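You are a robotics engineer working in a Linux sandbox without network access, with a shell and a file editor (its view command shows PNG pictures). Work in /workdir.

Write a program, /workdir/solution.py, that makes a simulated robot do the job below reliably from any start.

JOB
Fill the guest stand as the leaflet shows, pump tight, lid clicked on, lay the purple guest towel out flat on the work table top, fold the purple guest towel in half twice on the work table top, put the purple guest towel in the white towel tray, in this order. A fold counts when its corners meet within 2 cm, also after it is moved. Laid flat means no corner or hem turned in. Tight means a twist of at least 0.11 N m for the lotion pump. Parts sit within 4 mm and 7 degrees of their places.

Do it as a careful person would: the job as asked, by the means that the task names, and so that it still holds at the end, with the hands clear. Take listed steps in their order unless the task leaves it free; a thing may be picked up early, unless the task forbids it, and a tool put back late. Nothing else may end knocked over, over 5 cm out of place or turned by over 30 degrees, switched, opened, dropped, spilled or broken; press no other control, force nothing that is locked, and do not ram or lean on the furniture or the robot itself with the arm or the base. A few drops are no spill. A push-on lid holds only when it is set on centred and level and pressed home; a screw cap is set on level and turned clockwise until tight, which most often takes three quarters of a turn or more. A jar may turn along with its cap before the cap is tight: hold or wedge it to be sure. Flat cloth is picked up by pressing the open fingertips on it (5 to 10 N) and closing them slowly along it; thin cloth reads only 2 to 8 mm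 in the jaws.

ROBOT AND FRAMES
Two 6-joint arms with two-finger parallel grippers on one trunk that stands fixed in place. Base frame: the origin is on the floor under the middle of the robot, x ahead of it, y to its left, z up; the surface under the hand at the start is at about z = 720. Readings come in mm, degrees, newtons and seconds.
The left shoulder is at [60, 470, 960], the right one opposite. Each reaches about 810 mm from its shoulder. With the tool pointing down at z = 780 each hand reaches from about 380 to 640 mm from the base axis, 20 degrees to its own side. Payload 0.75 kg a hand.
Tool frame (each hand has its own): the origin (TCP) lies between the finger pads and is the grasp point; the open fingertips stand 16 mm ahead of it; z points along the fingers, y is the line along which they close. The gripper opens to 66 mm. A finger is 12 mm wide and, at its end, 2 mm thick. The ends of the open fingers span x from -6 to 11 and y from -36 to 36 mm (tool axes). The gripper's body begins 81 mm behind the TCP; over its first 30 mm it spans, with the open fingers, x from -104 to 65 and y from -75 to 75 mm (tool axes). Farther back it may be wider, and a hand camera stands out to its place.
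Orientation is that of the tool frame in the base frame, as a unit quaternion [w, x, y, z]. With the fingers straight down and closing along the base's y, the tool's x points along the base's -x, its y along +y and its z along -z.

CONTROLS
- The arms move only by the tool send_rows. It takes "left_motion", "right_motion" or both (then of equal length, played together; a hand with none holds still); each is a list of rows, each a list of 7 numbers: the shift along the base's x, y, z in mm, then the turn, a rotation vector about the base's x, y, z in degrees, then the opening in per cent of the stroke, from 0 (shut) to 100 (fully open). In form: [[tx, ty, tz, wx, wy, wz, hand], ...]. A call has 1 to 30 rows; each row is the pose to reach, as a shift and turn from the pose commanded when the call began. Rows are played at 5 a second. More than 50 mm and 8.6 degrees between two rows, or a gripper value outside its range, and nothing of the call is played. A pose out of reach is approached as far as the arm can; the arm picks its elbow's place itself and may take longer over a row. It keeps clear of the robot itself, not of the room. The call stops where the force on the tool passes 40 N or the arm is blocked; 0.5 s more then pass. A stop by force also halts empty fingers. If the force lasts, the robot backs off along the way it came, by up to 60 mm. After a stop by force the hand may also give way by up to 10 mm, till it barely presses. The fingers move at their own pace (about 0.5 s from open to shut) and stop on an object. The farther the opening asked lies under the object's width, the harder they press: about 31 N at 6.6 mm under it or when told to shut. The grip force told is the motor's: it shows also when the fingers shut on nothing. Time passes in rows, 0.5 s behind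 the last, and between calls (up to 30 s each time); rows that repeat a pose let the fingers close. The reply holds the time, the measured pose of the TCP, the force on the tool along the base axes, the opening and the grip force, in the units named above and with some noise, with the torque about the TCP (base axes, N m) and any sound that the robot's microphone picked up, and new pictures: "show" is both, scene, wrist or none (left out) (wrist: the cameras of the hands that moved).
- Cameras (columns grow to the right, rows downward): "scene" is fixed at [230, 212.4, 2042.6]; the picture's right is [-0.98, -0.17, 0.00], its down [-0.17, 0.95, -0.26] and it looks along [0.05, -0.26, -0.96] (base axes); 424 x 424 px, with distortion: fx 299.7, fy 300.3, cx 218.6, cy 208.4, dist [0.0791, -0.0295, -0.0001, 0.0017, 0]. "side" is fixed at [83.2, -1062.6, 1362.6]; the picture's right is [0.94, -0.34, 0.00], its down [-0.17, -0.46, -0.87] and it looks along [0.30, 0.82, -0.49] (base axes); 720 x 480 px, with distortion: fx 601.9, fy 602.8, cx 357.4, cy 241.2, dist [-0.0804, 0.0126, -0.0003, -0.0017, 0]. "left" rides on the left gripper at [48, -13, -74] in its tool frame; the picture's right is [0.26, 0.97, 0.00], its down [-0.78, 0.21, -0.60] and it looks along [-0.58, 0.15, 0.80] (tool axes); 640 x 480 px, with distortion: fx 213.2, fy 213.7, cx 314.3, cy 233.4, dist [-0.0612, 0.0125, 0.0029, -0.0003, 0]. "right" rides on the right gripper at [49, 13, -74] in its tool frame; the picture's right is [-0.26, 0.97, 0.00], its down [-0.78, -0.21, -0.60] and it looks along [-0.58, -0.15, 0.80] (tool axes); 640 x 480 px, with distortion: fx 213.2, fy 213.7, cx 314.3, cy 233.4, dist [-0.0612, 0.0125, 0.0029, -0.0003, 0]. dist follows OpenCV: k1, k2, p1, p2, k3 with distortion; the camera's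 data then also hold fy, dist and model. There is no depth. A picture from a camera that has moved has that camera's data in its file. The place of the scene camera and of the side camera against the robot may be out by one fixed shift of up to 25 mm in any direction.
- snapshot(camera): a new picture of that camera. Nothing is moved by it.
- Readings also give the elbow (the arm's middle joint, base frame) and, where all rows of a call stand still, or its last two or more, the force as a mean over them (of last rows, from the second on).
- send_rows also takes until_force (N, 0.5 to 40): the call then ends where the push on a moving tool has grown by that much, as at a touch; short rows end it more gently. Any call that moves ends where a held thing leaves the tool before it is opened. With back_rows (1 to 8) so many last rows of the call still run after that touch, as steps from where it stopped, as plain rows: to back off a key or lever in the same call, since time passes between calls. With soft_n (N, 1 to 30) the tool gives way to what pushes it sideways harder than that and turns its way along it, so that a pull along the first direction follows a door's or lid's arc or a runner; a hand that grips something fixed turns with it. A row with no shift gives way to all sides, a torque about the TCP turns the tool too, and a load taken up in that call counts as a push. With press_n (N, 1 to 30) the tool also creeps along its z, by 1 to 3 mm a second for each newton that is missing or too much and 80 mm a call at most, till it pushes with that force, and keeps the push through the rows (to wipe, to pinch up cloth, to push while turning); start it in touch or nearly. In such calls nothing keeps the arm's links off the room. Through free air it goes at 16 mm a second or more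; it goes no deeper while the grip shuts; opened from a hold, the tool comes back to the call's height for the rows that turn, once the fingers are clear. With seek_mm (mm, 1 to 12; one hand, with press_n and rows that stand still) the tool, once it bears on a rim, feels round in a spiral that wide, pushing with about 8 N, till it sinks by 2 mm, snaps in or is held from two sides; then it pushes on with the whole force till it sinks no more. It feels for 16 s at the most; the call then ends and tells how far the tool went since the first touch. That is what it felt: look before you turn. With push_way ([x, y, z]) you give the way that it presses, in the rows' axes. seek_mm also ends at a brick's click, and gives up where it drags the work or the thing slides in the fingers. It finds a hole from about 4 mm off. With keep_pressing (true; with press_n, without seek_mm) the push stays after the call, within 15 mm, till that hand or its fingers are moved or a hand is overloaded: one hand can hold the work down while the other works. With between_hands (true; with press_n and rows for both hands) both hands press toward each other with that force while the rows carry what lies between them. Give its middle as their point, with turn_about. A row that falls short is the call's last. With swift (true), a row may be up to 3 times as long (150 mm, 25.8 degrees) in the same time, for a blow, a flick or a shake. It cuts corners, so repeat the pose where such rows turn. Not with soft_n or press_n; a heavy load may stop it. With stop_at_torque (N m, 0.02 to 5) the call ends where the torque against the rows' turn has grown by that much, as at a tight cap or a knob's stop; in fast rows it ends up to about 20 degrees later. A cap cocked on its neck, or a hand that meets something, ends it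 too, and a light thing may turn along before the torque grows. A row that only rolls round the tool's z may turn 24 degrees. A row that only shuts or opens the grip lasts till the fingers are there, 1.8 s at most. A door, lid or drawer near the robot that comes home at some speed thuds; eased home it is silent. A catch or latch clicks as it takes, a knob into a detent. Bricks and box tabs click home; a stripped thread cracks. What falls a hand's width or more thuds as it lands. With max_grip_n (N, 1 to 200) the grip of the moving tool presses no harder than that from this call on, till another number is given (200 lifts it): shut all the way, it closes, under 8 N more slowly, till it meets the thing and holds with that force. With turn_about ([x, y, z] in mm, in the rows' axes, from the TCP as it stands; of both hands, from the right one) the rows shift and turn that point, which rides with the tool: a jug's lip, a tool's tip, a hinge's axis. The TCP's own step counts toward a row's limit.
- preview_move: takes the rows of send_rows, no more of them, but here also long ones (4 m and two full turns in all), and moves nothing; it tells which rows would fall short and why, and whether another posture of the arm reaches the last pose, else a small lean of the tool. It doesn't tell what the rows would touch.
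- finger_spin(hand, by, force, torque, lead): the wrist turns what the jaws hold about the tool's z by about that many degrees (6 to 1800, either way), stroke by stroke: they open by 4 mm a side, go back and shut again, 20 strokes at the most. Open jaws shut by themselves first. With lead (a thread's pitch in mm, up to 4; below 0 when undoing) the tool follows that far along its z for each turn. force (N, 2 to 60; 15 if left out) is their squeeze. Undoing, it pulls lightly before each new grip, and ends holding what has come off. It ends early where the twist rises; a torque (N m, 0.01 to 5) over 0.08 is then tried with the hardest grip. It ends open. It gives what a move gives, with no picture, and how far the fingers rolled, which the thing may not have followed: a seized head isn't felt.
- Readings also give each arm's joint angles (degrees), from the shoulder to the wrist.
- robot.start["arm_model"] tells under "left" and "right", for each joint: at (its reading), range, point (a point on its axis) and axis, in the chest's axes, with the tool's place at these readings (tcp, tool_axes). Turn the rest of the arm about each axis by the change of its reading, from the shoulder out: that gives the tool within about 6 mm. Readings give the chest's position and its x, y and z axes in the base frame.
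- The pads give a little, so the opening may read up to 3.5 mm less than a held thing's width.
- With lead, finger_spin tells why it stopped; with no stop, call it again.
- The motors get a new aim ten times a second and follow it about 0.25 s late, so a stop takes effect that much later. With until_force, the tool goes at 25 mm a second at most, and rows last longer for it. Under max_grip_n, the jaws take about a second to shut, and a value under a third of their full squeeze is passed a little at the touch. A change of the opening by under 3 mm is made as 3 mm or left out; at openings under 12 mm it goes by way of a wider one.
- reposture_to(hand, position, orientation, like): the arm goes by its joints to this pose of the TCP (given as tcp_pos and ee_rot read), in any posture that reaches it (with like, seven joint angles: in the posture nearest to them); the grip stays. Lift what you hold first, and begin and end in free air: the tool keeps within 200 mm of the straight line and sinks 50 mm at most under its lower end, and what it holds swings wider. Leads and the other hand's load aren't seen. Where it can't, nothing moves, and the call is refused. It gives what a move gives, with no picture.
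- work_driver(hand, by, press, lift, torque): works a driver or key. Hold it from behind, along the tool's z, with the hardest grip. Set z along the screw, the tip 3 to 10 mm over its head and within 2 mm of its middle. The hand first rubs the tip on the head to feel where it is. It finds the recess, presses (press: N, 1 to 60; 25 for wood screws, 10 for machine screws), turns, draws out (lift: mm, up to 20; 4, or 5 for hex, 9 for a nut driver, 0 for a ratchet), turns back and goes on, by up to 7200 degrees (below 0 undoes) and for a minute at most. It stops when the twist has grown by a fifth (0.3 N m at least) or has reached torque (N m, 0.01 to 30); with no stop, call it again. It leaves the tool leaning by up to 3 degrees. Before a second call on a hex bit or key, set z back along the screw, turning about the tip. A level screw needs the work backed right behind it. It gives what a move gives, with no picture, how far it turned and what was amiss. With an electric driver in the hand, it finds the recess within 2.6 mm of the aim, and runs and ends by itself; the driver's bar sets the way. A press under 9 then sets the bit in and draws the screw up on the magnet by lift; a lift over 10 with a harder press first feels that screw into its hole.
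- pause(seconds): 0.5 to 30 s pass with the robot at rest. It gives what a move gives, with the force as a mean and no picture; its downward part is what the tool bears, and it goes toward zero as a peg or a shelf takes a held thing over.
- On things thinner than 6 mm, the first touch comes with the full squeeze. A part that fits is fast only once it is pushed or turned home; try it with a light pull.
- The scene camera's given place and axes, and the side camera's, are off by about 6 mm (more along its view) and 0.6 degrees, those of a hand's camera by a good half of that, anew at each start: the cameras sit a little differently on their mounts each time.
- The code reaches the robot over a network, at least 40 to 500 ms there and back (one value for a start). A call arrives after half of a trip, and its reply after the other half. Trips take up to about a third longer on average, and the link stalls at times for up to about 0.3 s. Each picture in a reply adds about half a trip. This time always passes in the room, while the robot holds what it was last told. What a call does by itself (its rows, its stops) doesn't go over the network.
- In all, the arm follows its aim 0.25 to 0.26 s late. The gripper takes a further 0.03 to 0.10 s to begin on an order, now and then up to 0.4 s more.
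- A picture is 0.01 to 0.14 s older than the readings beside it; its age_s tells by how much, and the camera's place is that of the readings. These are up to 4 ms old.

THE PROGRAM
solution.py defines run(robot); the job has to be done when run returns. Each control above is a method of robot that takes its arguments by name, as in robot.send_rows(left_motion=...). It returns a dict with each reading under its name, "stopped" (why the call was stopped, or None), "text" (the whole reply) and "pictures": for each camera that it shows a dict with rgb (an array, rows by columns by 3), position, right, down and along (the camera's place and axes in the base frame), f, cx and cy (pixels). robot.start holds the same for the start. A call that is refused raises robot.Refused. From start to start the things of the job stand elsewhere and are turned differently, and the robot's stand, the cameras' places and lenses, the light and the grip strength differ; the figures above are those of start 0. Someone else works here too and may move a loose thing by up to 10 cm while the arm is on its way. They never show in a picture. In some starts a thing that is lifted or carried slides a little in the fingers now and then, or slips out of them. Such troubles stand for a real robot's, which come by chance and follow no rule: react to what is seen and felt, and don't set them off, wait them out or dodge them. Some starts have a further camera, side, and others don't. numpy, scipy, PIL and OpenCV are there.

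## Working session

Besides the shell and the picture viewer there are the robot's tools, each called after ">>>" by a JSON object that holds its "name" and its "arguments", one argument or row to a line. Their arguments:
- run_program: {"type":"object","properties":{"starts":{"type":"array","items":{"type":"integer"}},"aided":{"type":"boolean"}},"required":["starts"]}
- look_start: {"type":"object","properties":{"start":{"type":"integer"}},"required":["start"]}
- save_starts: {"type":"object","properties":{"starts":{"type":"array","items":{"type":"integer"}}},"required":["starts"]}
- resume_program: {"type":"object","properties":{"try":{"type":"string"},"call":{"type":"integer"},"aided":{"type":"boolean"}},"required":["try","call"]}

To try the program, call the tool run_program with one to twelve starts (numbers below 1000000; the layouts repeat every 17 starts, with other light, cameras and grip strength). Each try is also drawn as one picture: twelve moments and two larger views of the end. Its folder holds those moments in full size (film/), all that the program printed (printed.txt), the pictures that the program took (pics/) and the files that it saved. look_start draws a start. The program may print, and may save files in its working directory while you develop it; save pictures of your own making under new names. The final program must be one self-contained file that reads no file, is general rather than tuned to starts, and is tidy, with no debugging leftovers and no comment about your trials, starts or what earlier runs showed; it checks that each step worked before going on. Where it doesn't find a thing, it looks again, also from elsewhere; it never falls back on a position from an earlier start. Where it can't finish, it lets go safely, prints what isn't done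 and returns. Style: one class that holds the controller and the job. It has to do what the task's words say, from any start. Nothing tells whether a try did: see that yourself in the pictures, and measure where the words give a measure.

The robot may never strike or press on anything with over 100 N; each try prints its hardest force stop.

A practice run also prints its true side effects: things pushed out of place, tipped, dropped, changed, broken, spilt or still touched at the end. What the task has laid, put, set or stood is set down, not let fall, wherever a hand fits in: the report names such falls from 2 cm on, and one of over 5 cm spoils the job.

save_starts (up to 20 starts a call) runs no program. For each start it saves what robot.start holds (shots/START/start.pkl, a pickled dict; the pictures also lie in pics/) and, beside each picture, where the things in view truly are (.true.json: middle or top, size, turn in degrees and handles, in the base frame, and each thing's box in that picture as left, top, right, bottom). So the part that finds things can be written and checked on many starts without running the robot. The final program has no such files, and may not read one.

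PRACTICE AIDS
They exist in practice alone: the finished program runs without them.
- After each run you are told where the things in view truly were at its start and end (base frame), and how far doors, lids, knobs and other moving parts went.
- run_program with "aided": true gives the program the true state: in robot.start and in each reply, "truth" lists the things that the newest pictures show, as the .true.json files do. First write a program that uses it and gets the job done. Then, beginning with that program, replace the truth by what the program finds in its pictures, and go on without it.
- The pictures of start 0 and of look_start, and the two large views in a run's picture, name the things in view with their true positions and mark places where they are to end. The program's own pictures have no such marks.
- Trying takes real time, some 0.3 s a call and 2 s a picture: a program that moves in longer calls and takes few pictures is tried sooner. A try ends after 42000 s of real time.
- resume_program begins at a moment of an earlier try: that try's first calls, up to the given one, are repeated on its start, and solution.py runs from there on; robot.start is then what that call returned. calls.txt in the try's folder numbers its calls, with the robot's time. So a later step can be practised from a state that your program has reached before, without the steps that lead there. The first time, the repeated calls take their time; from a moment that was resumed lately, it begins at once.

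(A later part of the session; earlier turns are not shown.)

```bash
cd /workdir/dev && ls && wc -l core.py arms.py shapes.py things.py cloth.py job_base.py job_stand.py job_towel.py job_main.py && cat core.py arms.py
```

```text
arms.py
both.sh
build.py
cloth.py
core.py
dry.py
dry.sh
dv.py
e1.py
e10.py
e11.py
e12.py
e13.py
e14.py
e15.py
e2.py
e20.py
e21.py
e3.py
e4.py
e5.py
e6.py
e7.py
e8.py
e9.py
ed.py
hooks.py
job_base.py
job_main.py
job_stand.py
job_towel.py
job_towel_old.txt
lg.py
lib.py
mock.py
mount.pkl
p1.py
p2.py
p3.py
p4.py
replay.py
shapes.py
sm.py
sp.py
ss.py
stops.py
t1.py
t10.py
t11.py
t12.py
t13.py
t14.py
t15.py
t16.py
t17.py
t18.py
t19.py
t2.py
t20.py
t21.py
t22.py
t23.py
t24.py
t25.py
t26.py
t27.py
t28.py
t29.py
t3.py
t30.py
t31.py
t32.py
t33.py
t34.py
t35.py
t36.py
t37.py
t38.py
t39.py
t4.py
t40.py
t41.py
t42.py
t43.py
t44.py
t45.py
t46.py
t47.py
t48.py
t49.py
t5.py
t50.py
t51.py
t52.py
t53.py
t54.py
t55.py
t56.py
t57.py
t58.py
t59.py
t6.py
t60.py
t61.py
t62.py
t63.py
t64.py
t65.py
t66.py
t67.py
t68.py
t69.py
t7.py
t70.py
t71.py
t72.py
t73.py
t74.py
t75.py
t76.py
t77.py
t78.py
t8.py
t9.py
things.py
vis0.py
   214 core.py
   108 arms.py
    84 shapes.py
   229 things.py
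   124 cloth.py
   284 job_base.py
   695 job_stand.py
   456 job_towel.py
    67 job_main.py
  2261 total
from itertools import combinations
from types import SimpleNamespace

import cv2
import numpy as np
from scipy.spatial.transform import Rotation
from scipy.stats import theilslopes


# ---------------------------------------------------------------- geometry

def unit(v):
    v = np.asarray(v, float)
    return v / np.maximum(np.linalg.norm(v, axis=-1, keepdims=True), 1e-9)


def turn(vector):
    """Rotation matrix of a rotation vector given in degrees."""
    return cv2.Rodrigues(np.radians(np.asarray(vector, float)))[0]


def turn_of(matrix):
    """Rotation vector, in degrees, of a rotation matrix."""
    return np.degrees(Rotation.from_matrix(matrix).as_rotvec())


def frame(position=(0, 0, 0), axes=None):
    pose = np.eye(4)
    pose[:3, 3] = position
    if axes is not None:
        pose[:3, :3] = axes
    return pose


def inverse(pose):
    return frame(-pose[:3, :3].T @ pose[:3, 3], pose[:3, :3].T)


def apply(pose, points):
    return np.asarray(points, float) @ pose[:3, :3].T + pose[:3, 3]


def nudged(pose, change):
    """The pose shifted by change[:3] and turned about its own origin by change[3:]."""
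    return frame(pose[:3, 3] + change[:3], turn(change[3:6]) @ pose[:3, :3])


def offset(pose, base):
    """The change for which nudged(base, change) is pose."""
    return np.r_[pose[:3, 3] - base[:3, 3], turn_of(pose[:3, :3] @ base[:3, :3].T)]


def wrap(angle, period=360.0):
    return (angle + period / 2) % period - period / 2


def angle_of(way):
    return np.degrees(np.arctan2(way[1], way[0]))


def ring(centre, radius, count=40):
    """A level circle as short chords, counterclockwise: an array of count x 2 x 3."""
    a = np.linspace(0, 2 * np.pi, count, endpoint=False)[:, None] + [0, 0.01]
    return np.asarray(centre, float) + radius * np.stack([np.cos(a), np.sin(a), 0 * a], -1)


def stroke(start, end, count):
    """A straight line as short chords, like ring."""
    s = ((np.arange(count) + 0.5) / count)[:, None] + [0, 0.002]
    return np.asarray(start, float) + s[..., None] * (np.asarray(end, float) - start)


# ---------------------------------------------------------------- cameras

def camera_pose(pic):
    axes = np.stack([pic['right'], pic['down'], pic['along']], 1)
    return frame(pic['position'], Rotation.from_matrix(axes).as_matrix())


def project(pic, cam, points):
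    q = (np.asarray(points, float) - cam[:3, 3]) @ cam[:3, :3]
    depth = np.maximum(q[..., 2], 1e-3)
    x, y = np.clip(q[..., 0] / depth, -4, 4), np.clip(q[..., 1] / depth, -4, 4)
    k1, k2, p1, p2, k3 = pic.get('dist', np.zeros(5))
    r2 = np.minimum(x * x + y * y, 4.0)
    g = 1 + r2 * (k1 + r2 * (k2 + r2 * k3))
    u = x * g + 2 * p1 * x * y + p2 * (r2 + 2 * x * x)
    v = y * g + p1 * (r2 + 2 * y * y) + 2 * p2 * x * y
    return np.stack([pic['cx'] + pic['f'] * u, pic['cy'] + pic.get('fy', pic['f']) * v], -1)


def rays(pic, cam, pixels):
    lens = np.array([[pic['f'], 0, pic['cx']], [0, pic.get('fy', pic['f']), pic['cy']], [0, 0, 1.0]])
    flat = cv2.undistortPointsIter(np.asarray(pixels, float).reshape(-1, 1, 2), lens,
                                   np.asarray(pic.get('dist', np.zeros(5)), float), None, None,
                                   (cv2.TERM_CRITERIA_COUNT, 12, 0)).reshape(-1, 2)
    return np.c_[flat, np.ones(len(flat))] @ cam[:3, :3].T


def on_level(pic, cam, pixels, z):
    d = rays(pic, cam, pixels)
    return cam[:3, 3] + d * ((z - cam[2, 3]) / np.minimum(d[:, 2], -1e-3))[:, None]


def sample(image, pixels, border=cv2.BORDER_REPLICATE):
    grid = np.asarray(pixels, np.float32)
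    flat = grid.reshape(-1, 2)
    padded = np.zeros((-(-len(flat) // 512) * 512, 2), np.float32)
    padded[:len(flat)] = flat
    out = cv2.remap(image, padded.reshape(-1, 512, 2), None, cv2.INTER_LINEAR, borderMode=border)
    return out.reshape((-1,) + image.shape[2:])[:len(flat)].reshape(grid.shape[:-1] + image.shape[2:])


def lab_image(rgb):
    return cv2.cvtColor(cv2.GaussianBlur(rgb.astype(np.float32) / 255, (0, 0), 0.6), cv2.COLOR_RGB2Lab)


# ---------------------------------------------------------------- fitting outlines to edges

def normals_of(chords):
    """Unit normals of projected chords; they point out of a ring that is seen from above."""
    along = unit(chords[:, 1] - chords[:, 0])
    return np.c_[-along[:, 1], along[:, 0]]


def edges_near(lab, chords, contrast, reach):
    """The three best edges across each chord: offsets along the normal, strengths, steps in lightness.

    contrast is, per chord, the expected change of (L, a, b) along the normal; zero takes any change."""
    normal = normals_of(chords)
    steps = np.arange(-reach - 1.5, reach + 1.51, 0.5)
    line = chords[:, None, 0] + steps[None, :, None] * normal[:, None]
    side = normal[:, None, ::-1] * [1, -1]
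    profile = sum(sample(lab, line + k * side) for k in (-1, 0, 1)) / 3
    slope = (profile[:, 2:] - profile[:, :-2])
    free = ~contrast.any(axis=1)
    score = np.where(free[:, None], np.linalg.norm(slope, axis=2), (slope * contrast[:, None]).sum(2))
    before, here, after = score[:, :-2], score[:, 1:-1], score[:, 2:]
    peaks = np.where((here >= before) & (here > after), here, 0)
    best = np.argsort(-peaks, axis=1)[:, :3]
    rows = np.arange(len(chords))[:, None]
    fine = 0.5 * (before - after)[rows, best] / np.minimum((before - 2 * here + after)[rows, best], -1e-6)
    return steps[2:-2][best] + 0.5 * np.clip(fine, -1, 1), peaks[rows, best], slope[:, 1:-1, 0][rows, best]


def fit_edges(lab, outline, usable, start, spread, reaches, weak=1.2):
    """Adjust the numbers x until the chords outline(x), in pixels, lie on the picture's edges.

    usable(x, chords) gives which chords can be seen and their contrasts; spread is how far x is
    expected to lie from start (deviations or a covariance). Returns x, its covariance, and per
    chord whether it was seen and how far from an edge it ended."""
    x = start = np.asarray(start, float)
    spread = np.asarray(spread, float)
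    prior = np.zeros((len(x) + 1,) * 2)
    prior[:-1, :-1] = np.diag(spread ** -2.0) if spread.ndim == 1 else np.linalg.inv(spread)
    prior[-1, -1] = 0.25 ** -2
    bloom, h, w = 0.0, lab.shape[0], lab.shape[1]
    for reach in reaches:
        chords = outline(x)
        seen, contrast = usable(x, chords)
        seen = seen & (np.abs(chords[:, 0] - [w / 2, h / 2]) < [w / 2 - 4, h / 2 - 4]).all(1)
        miss = np.full(len(chords), np.inf)
        if seen.sum() < 5:
            return x, np.linalg.inv(prior)[:-1, :-1], seen, miss
        chords = chords[seen]
        normal = normals_of(chords)
        found, strength, step = edges_near(lab, chords, contrast[seen], reach)
        worth = np.clip((strength - weak) / (3 * weak), 0, 1) * np.sqrt(strength.clip(0) / strength[:, :1].clip(1e-6))
        glare = -np.tanh(step / 6)
        slopes = np.stack([((outline(x + 0.05 * e)[seen, 0] - chords[:, 0]) * normal).sum(1) / 0.05
                           for e in np.eye(len(x))], 1)
        rows, change = np.arange(len(chords)), np.r_[np.zeros(len(x)), bloom]
        for scale in np.geomspace(max(reach * 0.5, 0.7), max(reach * 0.16, 0.45), 6):
            error = found - (slopes @ change[:-1])[:, None] - glare * change[-1]
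            weights = worth / (1 + (error / scale) ** 2) ** 2
            pick = weights.argmax(1)
            weight = weights[rows, pick] / (1.6 * scale) ** 2
            jac = np.c_[slopes, glare[rows, pick]]
            info = jac.T @ (jac * weight[:, None]) + prior
            change = np.linalg.solve(info, jac.T @ (weight * found[rows, pick]) - prior @ np.r_[x - start, 0])
        x, bloom = x + change[:-1], change[-1]
        miss[seen] = np.where(worth[rows, pick] > 0, np.abs(error[rows, pick]), np.inf)
    return x, np.linalg.inv(info)[:-1, :-1], seen, miss


# ---------------------------------------------------------------- the fingers as the hand's camera sees them

# Points of one finger as (tool x, distance out from its gripping face, tool z).
FINGER_EDGES = [((15.7, 17.5, -21.0), (8.9, 2.8, 13.0), 30), ((7.4, 0.1, 14.8), (0.1, 0, 14.5), 8),
                ((-1.8, 0.2, 12.4), (-21.4, 5.6, -41.1), 30)]
FINGER_HULLS = [
    [(8.5, 0, 14.8), (8.5, 2, 14.8), (-1, 0, 14.6), (-26.5, 7, -55), (-22, 9, -62), (19.6, 26, -41), (19, 6, -41)],
    [(x, y, z) for y in (6, 28) for x, z in ((19, -41), (25, -48), (27, -54), (25, -59), (19, -68), (-15, -68))]]


def on_finger(points, side, opening):
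    return (np.asarray(points, float) + [0, opening / 2, 0]) * [1, side, 1]


def finger_edges(opening):
    return np.concatenate([stroke(*on_finger([a, b][::-side], side, opening), count)
                           for side in (-1, 1) for a, b, count in FINGER_EDGES])


def finger_mask(pic, mount, opening, margin=4):
    """Where the fingers hide the room, for a camera at mount in the tool frame."""
    mask = np.zeros(pic['rgb'].shape[:2], np.uint8)
    blend = np.linspace(0, 1, 7)[:, None, None, None]
    for side in (-1, 1):
        for hull in FINGER_HULLS:
            corners = on_finger(hull, side, opening)
            pixels = project(pic, mount, blend * corners[:, None] + (1 - blend) * corners[None]).reshape(-1, 2)
            cv2.fillConvexPoly(mask, cv2.convexHull(np.round(pixels).astype(np.int32)), 1)
    return cv2.dilate(mask, np.ones((2 * margin + 1,) * 2, np.uint8))


# ---------------------------------------------------------------- the arms

HANDS = ('left', 'right')
SIDE, OTHER = {'left': 1, 'right': -1}, {'left': 'right', 'right': 'left'}
TABLE = 720.0
STROKE = 66.0
TIP = np.array([3.7, 0.0, 14.7])                          # middle of the fingertips in the tool frame
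PAD = np.array([2.0, 0.0, 14.7])                          # where a round thing's axis passes between them
WRIST, LINK = np.array([0, 0, -200.0]), 303.0             # the wrist's joint in the tool frame; length of upper arm and forearm
PEDESTAL = (180.0, 833.0)                                 # front and top of the robot's own stand
HEADINGS = sorted(range(-120, 121, 10), key=abs)          # the ways that a hand may face, the best first
JOINTS = [0, 1, 3, 4, 5, 6]
LEAST = np.array([-360, -360, 24, -360, 8, -360])         # the elbow and the wrist are never to be straight

# A moving joint trails its command by: an offset, sag per load, friction, and friction per load (degrees).
TRAIL = np.array([[0, 0, 0.2, 0], [0, 1.35, 0.3, 0.5], [0, 0.7, 0.43, 0], [0, 0, 0.1, 0], [0, 0, 0.2, 0], [0, 0, 0.18, 0]])
TRAIL_SPREAD = np.array([[0.3, 0, 0.07, 0], [0.7, 0.3, 0.15, 0.2], [0.5, 0.4, 0.1, 0.1], [0.3, 0, 0.05, 0],
                         [0.4, 0, 0.07, 0], [0.3, 0, 0.07, 0]])


def arm_of(start, hand):
    model = start['arm_model'][hand]
    chest = frame(start['chest position'], np.array(start['chest axes']).T)
    tool = frame(model['tcp'], Rotation.from_matrix(np.array(model['tool_axes']).T).as_matrix())
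    return {'axes': unit(np.array(model['axis'])[JOINTS]) @ chest[:3, :3].T,
            'points': apply(chest, np.array(model['point'])[JOINTS]), 'tool': chest @ tool,
            'at': np.array(model['at'])[JOINTS], 'range': np.maximum(np.array(model['range'])[JOINTS], LEAST[:, None])}


def arm_pose(arm, q):
    """The tool's pose at the joint angles q, and its change per degree of each joint."""
    pose, axes, points = np.eye(4), [], []
    for axis, point, angle in zip(arm['axes'], arm['points'], q - arm['at']):
        axes.append(pose[:3, :3] @ axis)
        points.append(apply(pose, point))
        spin = turn(axis * angle)
        pose = pose @ frame(point - spin @ point, spin)
    pose = pose @ arm['tool']
    return pose, np.r_[np.radians(np.cross(axes, pose[:3, 3] - np.array(points))).T, np.transpose(axes)]


def trail_terms(arm, q, way):
    """Per joint, what the numbers of TRAIL are multiplied with at q, when it moves this way (-1 to 1)."""
    pose, slopes = arm_pose(arm, q)
    load = (slopes[2] + np.radians(np.cross(slopes[3:].T, -100 * pose[:3, 2]))[:, 2]) / np.radians(400)
    return np.c_[np.ones(6), load, way, way * np.abs(load)]


def arm_joints(arm, goal, q, rounds=12):
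    """Joint angles near q that bring the tool to goal, and the room they leave to their limits."""
    scale = np.array([1, 1, 1, 4, 4, 4.0])
    for _ in range(rounds):
        pose, slopes = arm_pose(arm, q)
        error, slopes = offset(goal, pose) * scale, slopes * scale[:, None]
        if np.abs(error).max() < 0.02:
            return q, np.min([q - arm['range'][:, 0], arm['range'][:, 1] - q])
        step = np.linalg.solve(slopes.T @ slopes + 0.01 * np.eye(6), slopes.T @ error)
        q = q + step * min(1.0, 30 / np.abs(step).max())
    return q, -np.abs(error).max()


def within_range(arm, q):
    """The joint angles q kept off their limits; where the elbow would be too straight, the wrist is drawn in toward the shoulder."""
    return np.clip(q + max(0.0, LEAST[2] - q[2]) * np.array([0, -0.5, 1, 0, -0.5, 0]), *(arm['range'] + [0.5, -1]).T)


def forearm(arm, pose):
    """Points along the forearm's axis, with the tool at pose."""
    wrist, shoulder = apply(pose, WRIST), arm['points'][1]
    half = (wrist - shoulder) / 2
    up = unit(np.cross(half, np.cross([0, 0, 1], half)))
    return np.linspace(wrist, shoulder + half + up * np.sqrt(max(0.0, LINK ** 2 - half @ half)), 12)


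def arm_points(hand, arm, pose):
    """Points all round a hand at pose and its forearm, with room to spare."""
    shares = np.array(np.meshgrid(*[(0, 0.5, 1)] * 3)).reshape(3, -1).T
    boxes = [low - 12 + shares * (high - low + 24) for low, high in hand_boxes(hand, 30)[:10]]
    return np.concatenate([apply(pose, np.concatenate(boxes))] + [forearm(arm, pose) + 55 * way for way in np.r_[np.eye(3), -np.eye(3)]])


def tool_axes(heading=0.0, lean=0.0, sideways=0.0):
    """Fingers down with the camera looking toward heading, then leant that way and to the left of it."""
    return turn([0, 0, heading]) @ turn([0, -lean, 0]) @ turn([sideways, 0, 0]) @ np.diag([-1.0, 1, -1])


def heading_of(pose):
    return np.degrees(np.arctan2(-pose[0, 1], pose[1, 1]))


def tool_at(point, axes, held=TIP):
    """The tool pose that brings held, a point in the tool frame, to point."""
    return frame(np.asarray(point, float) - axes @ held, axes)


def lifted(pose, height):
    return frame(pose[:3, 3] + [0, 0, height], pose[:3, :3])


def along_path(poses, knots, times):
    """Poses at the given times on the polyline through poses, which are passed at the times knots."""
    out = []
    for t in times:
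        k = min(np.searchsorted(knots, t, 'right') - 1, len(poses) - 2)
        out.append(nudged(poses[k], offset(poses[k + 1], poses[k]) * (t - knots[k]) / (knots[k + 1] - knots[k])))
    return out
```

```bash
cd /workdir/dev && cat job_base.py job_main.py
```

```text
# ---------------------------------------------------------------- the job

class Trouble(Exception):
    """A step that could not be done."""


class Job:
    """Drives both arms, keeps an estimate of where they and the things are, and does the job.

    The estimate is a Kalman filter. Per arm it holds six joint offsets, a shift and a small error
    that changes with posture; per board (the stand and the trays) its place and turn on the table."""

    DRIFT = np.array([1.0, 1.0, 1.0, 0.25, 0.25, 0.25])
    PLAY, CREEP = 0.1, 0.01

    def __init__(self, robot):
        self.robot, self.reply = robot, robot.start
        self.arm = {hand: arm_of(robot.start, hand) for hand in HANDS}
        self.q = {hand: self.arm[hand]['at'] for hand in HANDS}
        self.opening = {hand: STROKE for hand in HANDS}
        self.part = {'left': np.arange(15), 'right': 15 + np.arange(15)}
        self.part.update({name: 30 + 3 * k + np.arange(3) for k, name in enumerate(BOARDS)})
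        self.state, self.cov = np.zeros(39), np.eye(39)
        self.known, self.empty = set(), {'dish', 'flask', 'mug', 'socket'}
        self.table = {hand: np.array([200.0, 160, 100]) for hand in HANDS}
        self.trail = {hand: TRAIL.copy() for hand in HANDS}
        self.trail_cov = {hand: TRAIL_SPREAD[:, None] ** 2 * np.diag([2, 1, 1, 1]) for hand in HANDS}
        self.aim, self.goal, self.stands, self.load, self.in_hand = {}, {}, {}, None, None
        self.mount, self.fresh, self.heard = {}, dict(robot.start['pictures']), ''
        self.adrift, self.taken_at, self.as_taken, self.halved, self.fold = set(), None, None, False, None
        for hand in HANDS:
            self.first_guess(hand)
            self.take(robot.start, hand)
            self.guess_aim(hand)
            self.fit_mount(hand, robot.start['pictures'][hand])

    # ------------------------------------------------------------ where the hands are

    def first_guess(self, hand):
        """The joints may be off by degrees, but over the table the tool's place is off by millimetres only."""
        arm = self.arm[hand]
        q, _ = arm_joints(arm, frame([440, 250 if hand == 'left' else -300, 820], tool_axes()), arm['at'], 30)
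        mix = np.eye(15)
        mix[6:9, :6] = -arm_pose(arm, q)[1][:3]
        spread = np.r_[[1.8] * 6, [3.5] * 3, self.DRIFT]
        self.cov[np.ix_(self.part[hand], self.part[hand])] = mix @ np.diag(spread ** 2) @ mix.T

    def reading(self, hand):
        w, x, y, z = self.reply[hand + '_ee_rot']
        return frame(self.reply[hand + '_tcp_pos'], Rotation.from_quat([x, y, z, w]).as_matrix())

    def take(self, reply, hand):
        self.reply = reply
        q, _ = arm_joints(self.arm[hand], self.reading(hand), np.array(reply[hand + '_joint angles'])[JOINTS])
        kept, drift = np.exp(-np.linalg.norm(q - self.q[hand]) / 60), self.part[hand][9:]
        self.state[drift] *= kept
        self.cov[drift] *= kept
        self.cov[:, drift] *= kept
        self.cov[drift, drift] += (1 - kept ** 2 + self.PLAY * (kept < 0.999)) * self.DRIFT ** 2
        self.cov[range(30, 39), range(30, 39)] += self.CREEP * np.tile([1, 1, 0.1], 3) * (kept < 0.999)
        self.trail_cov[hand][:, 0, 0] += 0.002 * (kept < 0.999) + 0.25 * (1 - kept) ** 2
        self.q[hand] = q

    def error_rows(self, hand, q):
        """The rows that give, from the state, how far the tool lies from its reading at q."""
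        rows = np.zeros((6, len(self.state)))
        rows[:, self.part[hand]] = np.c_[arm_pose(self.arm[hand], q)[1], np.eye(6, 3), np.eye(6)]
        return rows

    def pose(self, hand, q=None):
        """Where the tool truly is, now or at the readings q."""
        q = self.q[hand] if q is None else q
        return nudged(arm_pose(self.arm[hand], q)[0], self.error_rows(hand, q) @ self.state)

    def joints_for(self, hand, goal, q=None):
        """The readings at which the tool truly is at goal, and the room they leave to their limits."""
        q = self.q[hand] if q is None else q
        for _ in range(2):
            error = self.error_rows(hand, q) @ self.state
            q, room = arm_joints(self.arm[hand], nudged(goal, -error), q)
        return q, room

    def gap(self, hand):
        return self.reply[hand + '_opening']

    def push(self, hand):
        """How hard the hand presses down, in newtons."""
        return self.reply.get(hand + '_mean force', self.reply[hand + '_force'])[2]

    # ------------------------------------------------------------ moving

    def call(self, control, **arguments):
        """Use a control and take in its readings; gives why the robot stopped, or None."""
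        reply = getattr(self.robot, control)(**arguments)
        self.fresh = dict(reply.get('pictures') or {})
        self.heard += ''.join(line for line in reply['text'].splitlines() if line.startswith('heard'))
        for hand in HANDS:
            self.take(reply, hand)
        stopped = reply['stopped'] or ('the way is out of reach' if 'out of reach' in reply['text'] else None)
        if stopped:
            say('  STOP', len(self.robot.log), reply['stopped'], extra(reply))
            for hand in (hand for hand in HANDS if hand + '_motion' in arguments):
                self.guess_aim(hand)
                self.adrift.add(hand)
        return stopped

    def glide(self, paths, openings=None, speed=150.0, show=False, touch=False, pressed=False, **options):
        """Move hands through lists of true poses, together; returns why the robot stopped, or None.

        While a joint moves it is commanded ahead by as much as it trails, which is learnt on the way.
        With touch the path may end inside something, which the soft arm then presses on; pressed paths
        go on from where the last one ended and are commanded as they are."""
        paths = {hand: [self.goal[hand] if pressed else self.pose(hand)] + list(np.reshape(path, (-1, 4, 4)))
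                 for hand, path in paths.items()}
        legs = np.array([[offset(b, a) for a, b in zip(path, path[1:])] for path in paths.values()])
        legs = np.maximum(np.linalg.norm(legs[..., :3], axis=2) / speed, np.linalg.norm(legs[..., 3:], axis=2) / 36)
        knots = np.r_[0, np.cumsum(legs.max(0) + 1e-3)]
        count = int(np.ceil(5 * knots[-1] + min(2.0, 10 * knots[-1])))
        pace = np.minimum(np.minimum(np.arange(count) + 1, count - np.arange(count)), 3.0)
        times = knots[-1] * np.cumsum(pace) / pace.sum()
        commands, ends, sizes = {}, {}, dict(self.opening)
        for hand, path in paths.items():
            q, way, aims = self.q[hand], np.zeros(6), [self.aim[hand]]
            for pose in along_path(path, knots, times):
                before, q = q, within_range(self.arm[hand], self.joints_for(hand, pose, q)[0])
                way = np.clip(way + (q - before) / 0.08, -1, 1) * (not pressed)
                aims.append(self.aim_for(hand, q, way))
            ends[hand], self.goal[hand] = (aims[-1], way, self.aim_for(hand, q, 0 * way)), self.pose(hand, q)
            commands[hand] = [arm_pose(self.arm[hand], aim)[0] for aim in aims + [ends[hand][2]]]
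        self.opening.update(openings or {})
        for rows in np.array_split(np.arange(1, count + 2), count // 28 + 1):
            motions = {}
            for hand in paths:
                size = np.interp(rows, [0, count], [sizes[hand], self.opening[hand]]) * 100 / STROKE
                motions[hand + '_motion'] = self.rows_for([commands[hand][k] for k in np.r_[rows[0] - 1, rows]], size)
            stopped = self.call('send_rows', show='wrist' if show and rows[-1] > count else 'none', **motions, **options)
            if stopped:
                return stopped
        for hand, (aim, way, self.aim[hand]) in ends.items():
            if touch or pressed:
                continue
            miss = np.inf if hand in self.adrift else np.linalg.norm(offset(self.goal[hand], self.pose(hand))[:3])
            self.adrift.discard(hand)
            if miss < 14:
                self.learn_trail(hand, aim, way)
            if miss > 7:
                self.guess_aim(hand)
        return None

    def aim_for(self, hand, q, way):
        """The command under which the joints come to q, moving this way."""
        return q + (trail_terms(self.arm[hand], q, way) * self.trail[hand]).sum(1)

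    def learn_trail(self, hand, aim, way):
        terms, cov = trail_terms(self.arm[hand], self.q[hand], way), self.trail_cov[hand]
        for j in np.flatnonzero(np.abs(way) > 0.99):
            gain = cov[j] @ terms[j] / (terms[j] @ cov[j] @ terms[j] + 0.14 ** 2)
            self.trail[hand][j] += gain * np.clip(aim[j] - self.q[hand][j] - terms[j] @ self.trail[hand][j], -1.5, 1.5)
            cov[j] -= np.outer(gain, terms[j] @ cov[j])
        self.trail[hand][:, 1:] = np.clip(self.trail[hand], TRAIL - 3 * TRAIL_SPREAD, TRAIL + 3 * TRAIL_SPREAD)[:, 1:]

    def guess_aim(self, hand):
        """The robot has chosen the command itself; take it to be the one under which the arm rests where it does."""
        self.aim[hand], self.goal[hand] = self.aim_for(hand, self.q[hand], np.zeros(6)), self.pose(hand)

    @staticmethod
    def rows_for(poses, sizes):
        """Rows that lead from the first pose through the others, within the limits on a row's length and turn."""
        rows, last = [], poses[0]
        for pose, size in zip(poses[1:], sizes):
            step = offset(pose, last)
            last = nudged(last, step / max(1.0, np.linalg.norm(step[:3]) / 49, np.linalg.norm(step[3:]) / 8.4))
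            rows.append([*offset(last, poses[0]).tolist(), float(size)])
        return rows

    def move(self, hand, path, opening=None, **options):
        return self.glide({hand: path}, None if opening is None else {hand: opening}, **options)

    def settle(self, hand, goal, within=0.6, tries=4):
        """Correct the hand until it is at goal."""
        for _ in range(tries):
            error = offset(goal, self.pose(hand))
            if np.linalg.norm(error * [1, 1, 0.5, 1, 1, 0.5]) < within:
                break
            self.move(hand, goal, speed=40)

    def grip(self, openings, rows=3):
        """Change the hands' openings over so many rows, with the arms still."""
        motions = {hand + '_motion': [[0.0] * 6 + [float(s) * 100 / STROKE]
                                      for s in np.r_[np.linspace(self.opening[hand], size, rows + 1)[1:], size]]
                   for hand, size in openings.items()}
        self.opening.update(openings)
        self.call('send_rows', **motions)

    # ------------------------------------------------------------ looking

    def fit_mount(self, hand, pic):
        """Find the camera's true place on the hand from the edges of the fingers."""
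        given, edges = inverse(self.reading(hand)) @ camera_pose(pic), finger_edges(self.gap(hand))
        dark = np.ones(len(edges), bool), np.tile([-1.0, 0, 0], (len(edges), 1))
        change = fit_edges(lab_image(pic['rgb']), lambda x: project(pic, nudged(given, x), edges), lambda x, c: dark,
                           np.zeros(6), [2.5] * 3 + [0.3] * 3, [24, 14, 8, 4, 2])[0]
        self.mount[hand] = nudged(given, change)

    def look(self, hand):
        """A view from the hand's camera, with the estimate brought up to date from the boards in it."""
        pic = self.fresh.pop(hand, None) or self.robot.snapshot(camera=hand)['pictures'][hand]
        view = SimpleNamespace(pic=pic, lab=lab_image(pic['rgb']), cam=self.pose(hand) @ self.mount[hand],
                               hidden=finger_mask(pic, self.mount[hand], self.gap(hand)), hand=hand)
        colour = table_colour(pic, view.cam, view.hidden)
        if colour is not None:
            self.table[hand] = colour
        view.tint = tint_of(pic['rgb'], self.table[hand])
        view.covered = view.hidden | self.load_mask(view)
        for name in sorted(self.known):
            self.sight(view, name)
        return view

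    def board(self, name):
        return board_pose(self.state[self.part[name]])

    def fit_board(self, view, name, state, cov):
        """Fit a board's outline in a view; gives the new state and covariance, the share of its edges
        that were found and how many those are."""
        rows = np.r_[self.error_rows(view.hand, self.q[view.hand]), np.eye(len(state))[self.part[name]]]
        start, spread = rows @ state, rows @ cov @ rows.T
        read = arm_pose(self.arm[view.hand], self.q[view.hand])[0]

        def camera(x):
            return inverse(board_pose(x[6:])) @ nudged(read, x[:6]) @ self.mount[view.hand]

        chords, contrast = board_outline(name, camera(start)[:3, 3], self.empty)
        pixels = project(view.pic, camera(start), chords[:, 0])
        free = ~blocked(apply(board_pose(start[6:]), chords[:, 0]), view.cam[:3, 3], self.cylinders()) & \
            (np.linalg.norm(chords[:, 0] - camera(start)[:3, 3], axis=1) < 480)
        shown = free & (sample(1 - view.covered, pixels, cv2.BORDER_CONSTANT) > 0)
        if shown.sum() < 30:
            return state, cov, 0.0, 0
        doubt = np.sqrt(sum((project(view.pic, camera(start + 0.1 * e), chords[shown, 0]) - pixels[shown]) ** 2
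                            for e in np.linalg.cholesky(spread).T).sum(1)) / 0.1
        reaches = [r for r in (30, 20, 12, 8) if r < 4 * np.median(doubt)] + [5, 3]
        x, left, seen, miss = fit_edges(view.lab, lambda x: project(view.pic, camera(x), chords),
                                        lambda x, c: (free & (sample(view.covered, c[:, 0]) == 0), contrast),
                                        start, spread, reaches)
        if seen.sum() < 30:
            return state, cov, 0.0, 0
        gain = cov @ rows.T @ np.linalg.inv(spread)
        found = miss[seen] < 1.0
        return state + gain @ (x - start), cov - gain @ (spread - left) @ gain.T, found.mean(), found.sum()

    def adopt(self, view, state, cov):
        self.state, self.cov = state, (cov + cov.T) / 2
        view.cam = self.pose(view.hand) @ self.mount[view.hand]

    def sight(self, view, name):
        """Update the estimate from a board; where it fits poorly, the arm or the board may have shifted."""
        state, cov, share, found = self.fit_board(view, name, self.state, self.cov)
        if found and share < 0.75:
            wider, loose = self.cov.copy(), np.r_[self.part[view.hand][9:], self.part[name]]
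            wider[loose, loose] += np.r_[3 * self.DRIFT, 2.5, 2.5, 0.8] ** 2
            again = self.fit_board(view, name, self.state, wider)
            if again[2] > share + 0.12:
                state, cov, share, found = again
        if share > 0.55:
            self.adopt(view, state, cov)
        elif found:
            self.find_board(view, name, 0.75, 70)

    def find_board(self, view, name, least=0.6, edges=30):
        """Search a view for a board, wherever it stands; tells whether it was found."""
        part, fits = self.part[name], []
        for guess in board_guesses(name, view):
            state, cov = self.state.copy(), self.cov.copy()
            state[part], cov[part], cov[:, part] = guess, 0, 0
            cov[part, part] = np.array([20.0, 20.0, 6.0]) ** 2
            fits.append(self.fit_board(view, name, state, cov))
        state, cov, share, found = max(fits, key=lambda fit: fit[3])
        if share < least or found < edges:
            return False
        self.adopt(view, state, cov)
        self.known.add(name)
        return True

    # ------------------------------------------------------------ the whole job

    def free_hands(self):
        """Set down what the hands still hold and open them; a thing that was lost is noted where it fell."""
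        if not self.load:
            self.put_down()
        elif not self.holds():
            self.note(self.load, np.r_[self.load_foot()[:2], self.ground(self.load_foot())])
            self.load = None
            self.grip({'right': STROKE})
        elif self.load not in ('pump', 'brush'):
            self.move('right', lifted(self.pose('right'), 20), speed=40)
            self.set_aside(self.spare_spot(self.load))
        elif self.load == 'pump' and np.linalg.norm(self.load_foot() - self.place_of('pump')) < 25:
            self.let_go()
        else:
            self.put_back()

    def attempt(self, step, *names):
        """Do a step; where it goes wrong, free the hands and begin it again."""
        for _ in range(3):
            try:
                return step(*names)
            except Trouble as trouble:
                print(f'{trouble}; trying again'); say('NOTE', trouble, len(self.robot.log))
                self.free_hands()
        return step(*names)

    def find_towel_tray(self):
        self.locate_board('left', 'white tray', [420, 280])
        self.look_down('left', self.board('white tray')[:2, 3] + [-30, -130], 230, -50)

    def work(self):
        steps = [('find the things', self.survey),
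                 ('stand the mug in its well', self.seat, 'mug'),
                 ('stand the flask in its well', self.seat, 'flask'),
                 ('set the pump on the flask', self.set_pump),
                 ('screw the pump tight', self.screw_pump),
                 ('turn the nozzle to the front', self.face_nozzle),
                 ('take the lid off the stand', self.park, 'lid'),
                 ('stand the toothbrush in its socket', self.stand_brush),
                 ('turn the bristles', self.face_bristles),
                 ('stand the pot in its well', self.seat, 'pot'),
                 ('stand the dish in its well', self.seat, 'dish'),
                 ('click the lid on', self.close_pot),
                 ('lay the soap in its dish', self.lay_soap),
                 ('find the towel tray', self.find_towel_tray),
                 ('lay the towel out and fold it twice', self.fold_towel),
                 ('put the towel in its tray', self.stow_towel)]
        try:
            while steps:
                say('==', steps[0][0], '(%d)' % mark(self, self.robot), self.reply['time'])
                self.attempt(*steps[0][1:])
                steps.pop(0)
                if len(steps) == 3: self.look_down('right', self.board('stand')[:3, 3]); say('STAND', [rel(self.robot, n)[5:] for n in list(NAMES)[:8]])
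        except (Trouble, self.robot.Refused) as trouble:
            print(f'Given up: {trouble}. Not done: {", ".join(step[0] for step in steps)}.'); say('NOTE given up', trouble)
        for step, *names in [(self.free_hands,)] + [(self.stand_by, hand) for hand in HANDS]:
            try:
                step(*names)
            except (Trouble, self.robot.Refused) as trouble:
                print(trouble)


def run(robot):
    Job(robot).work()
```

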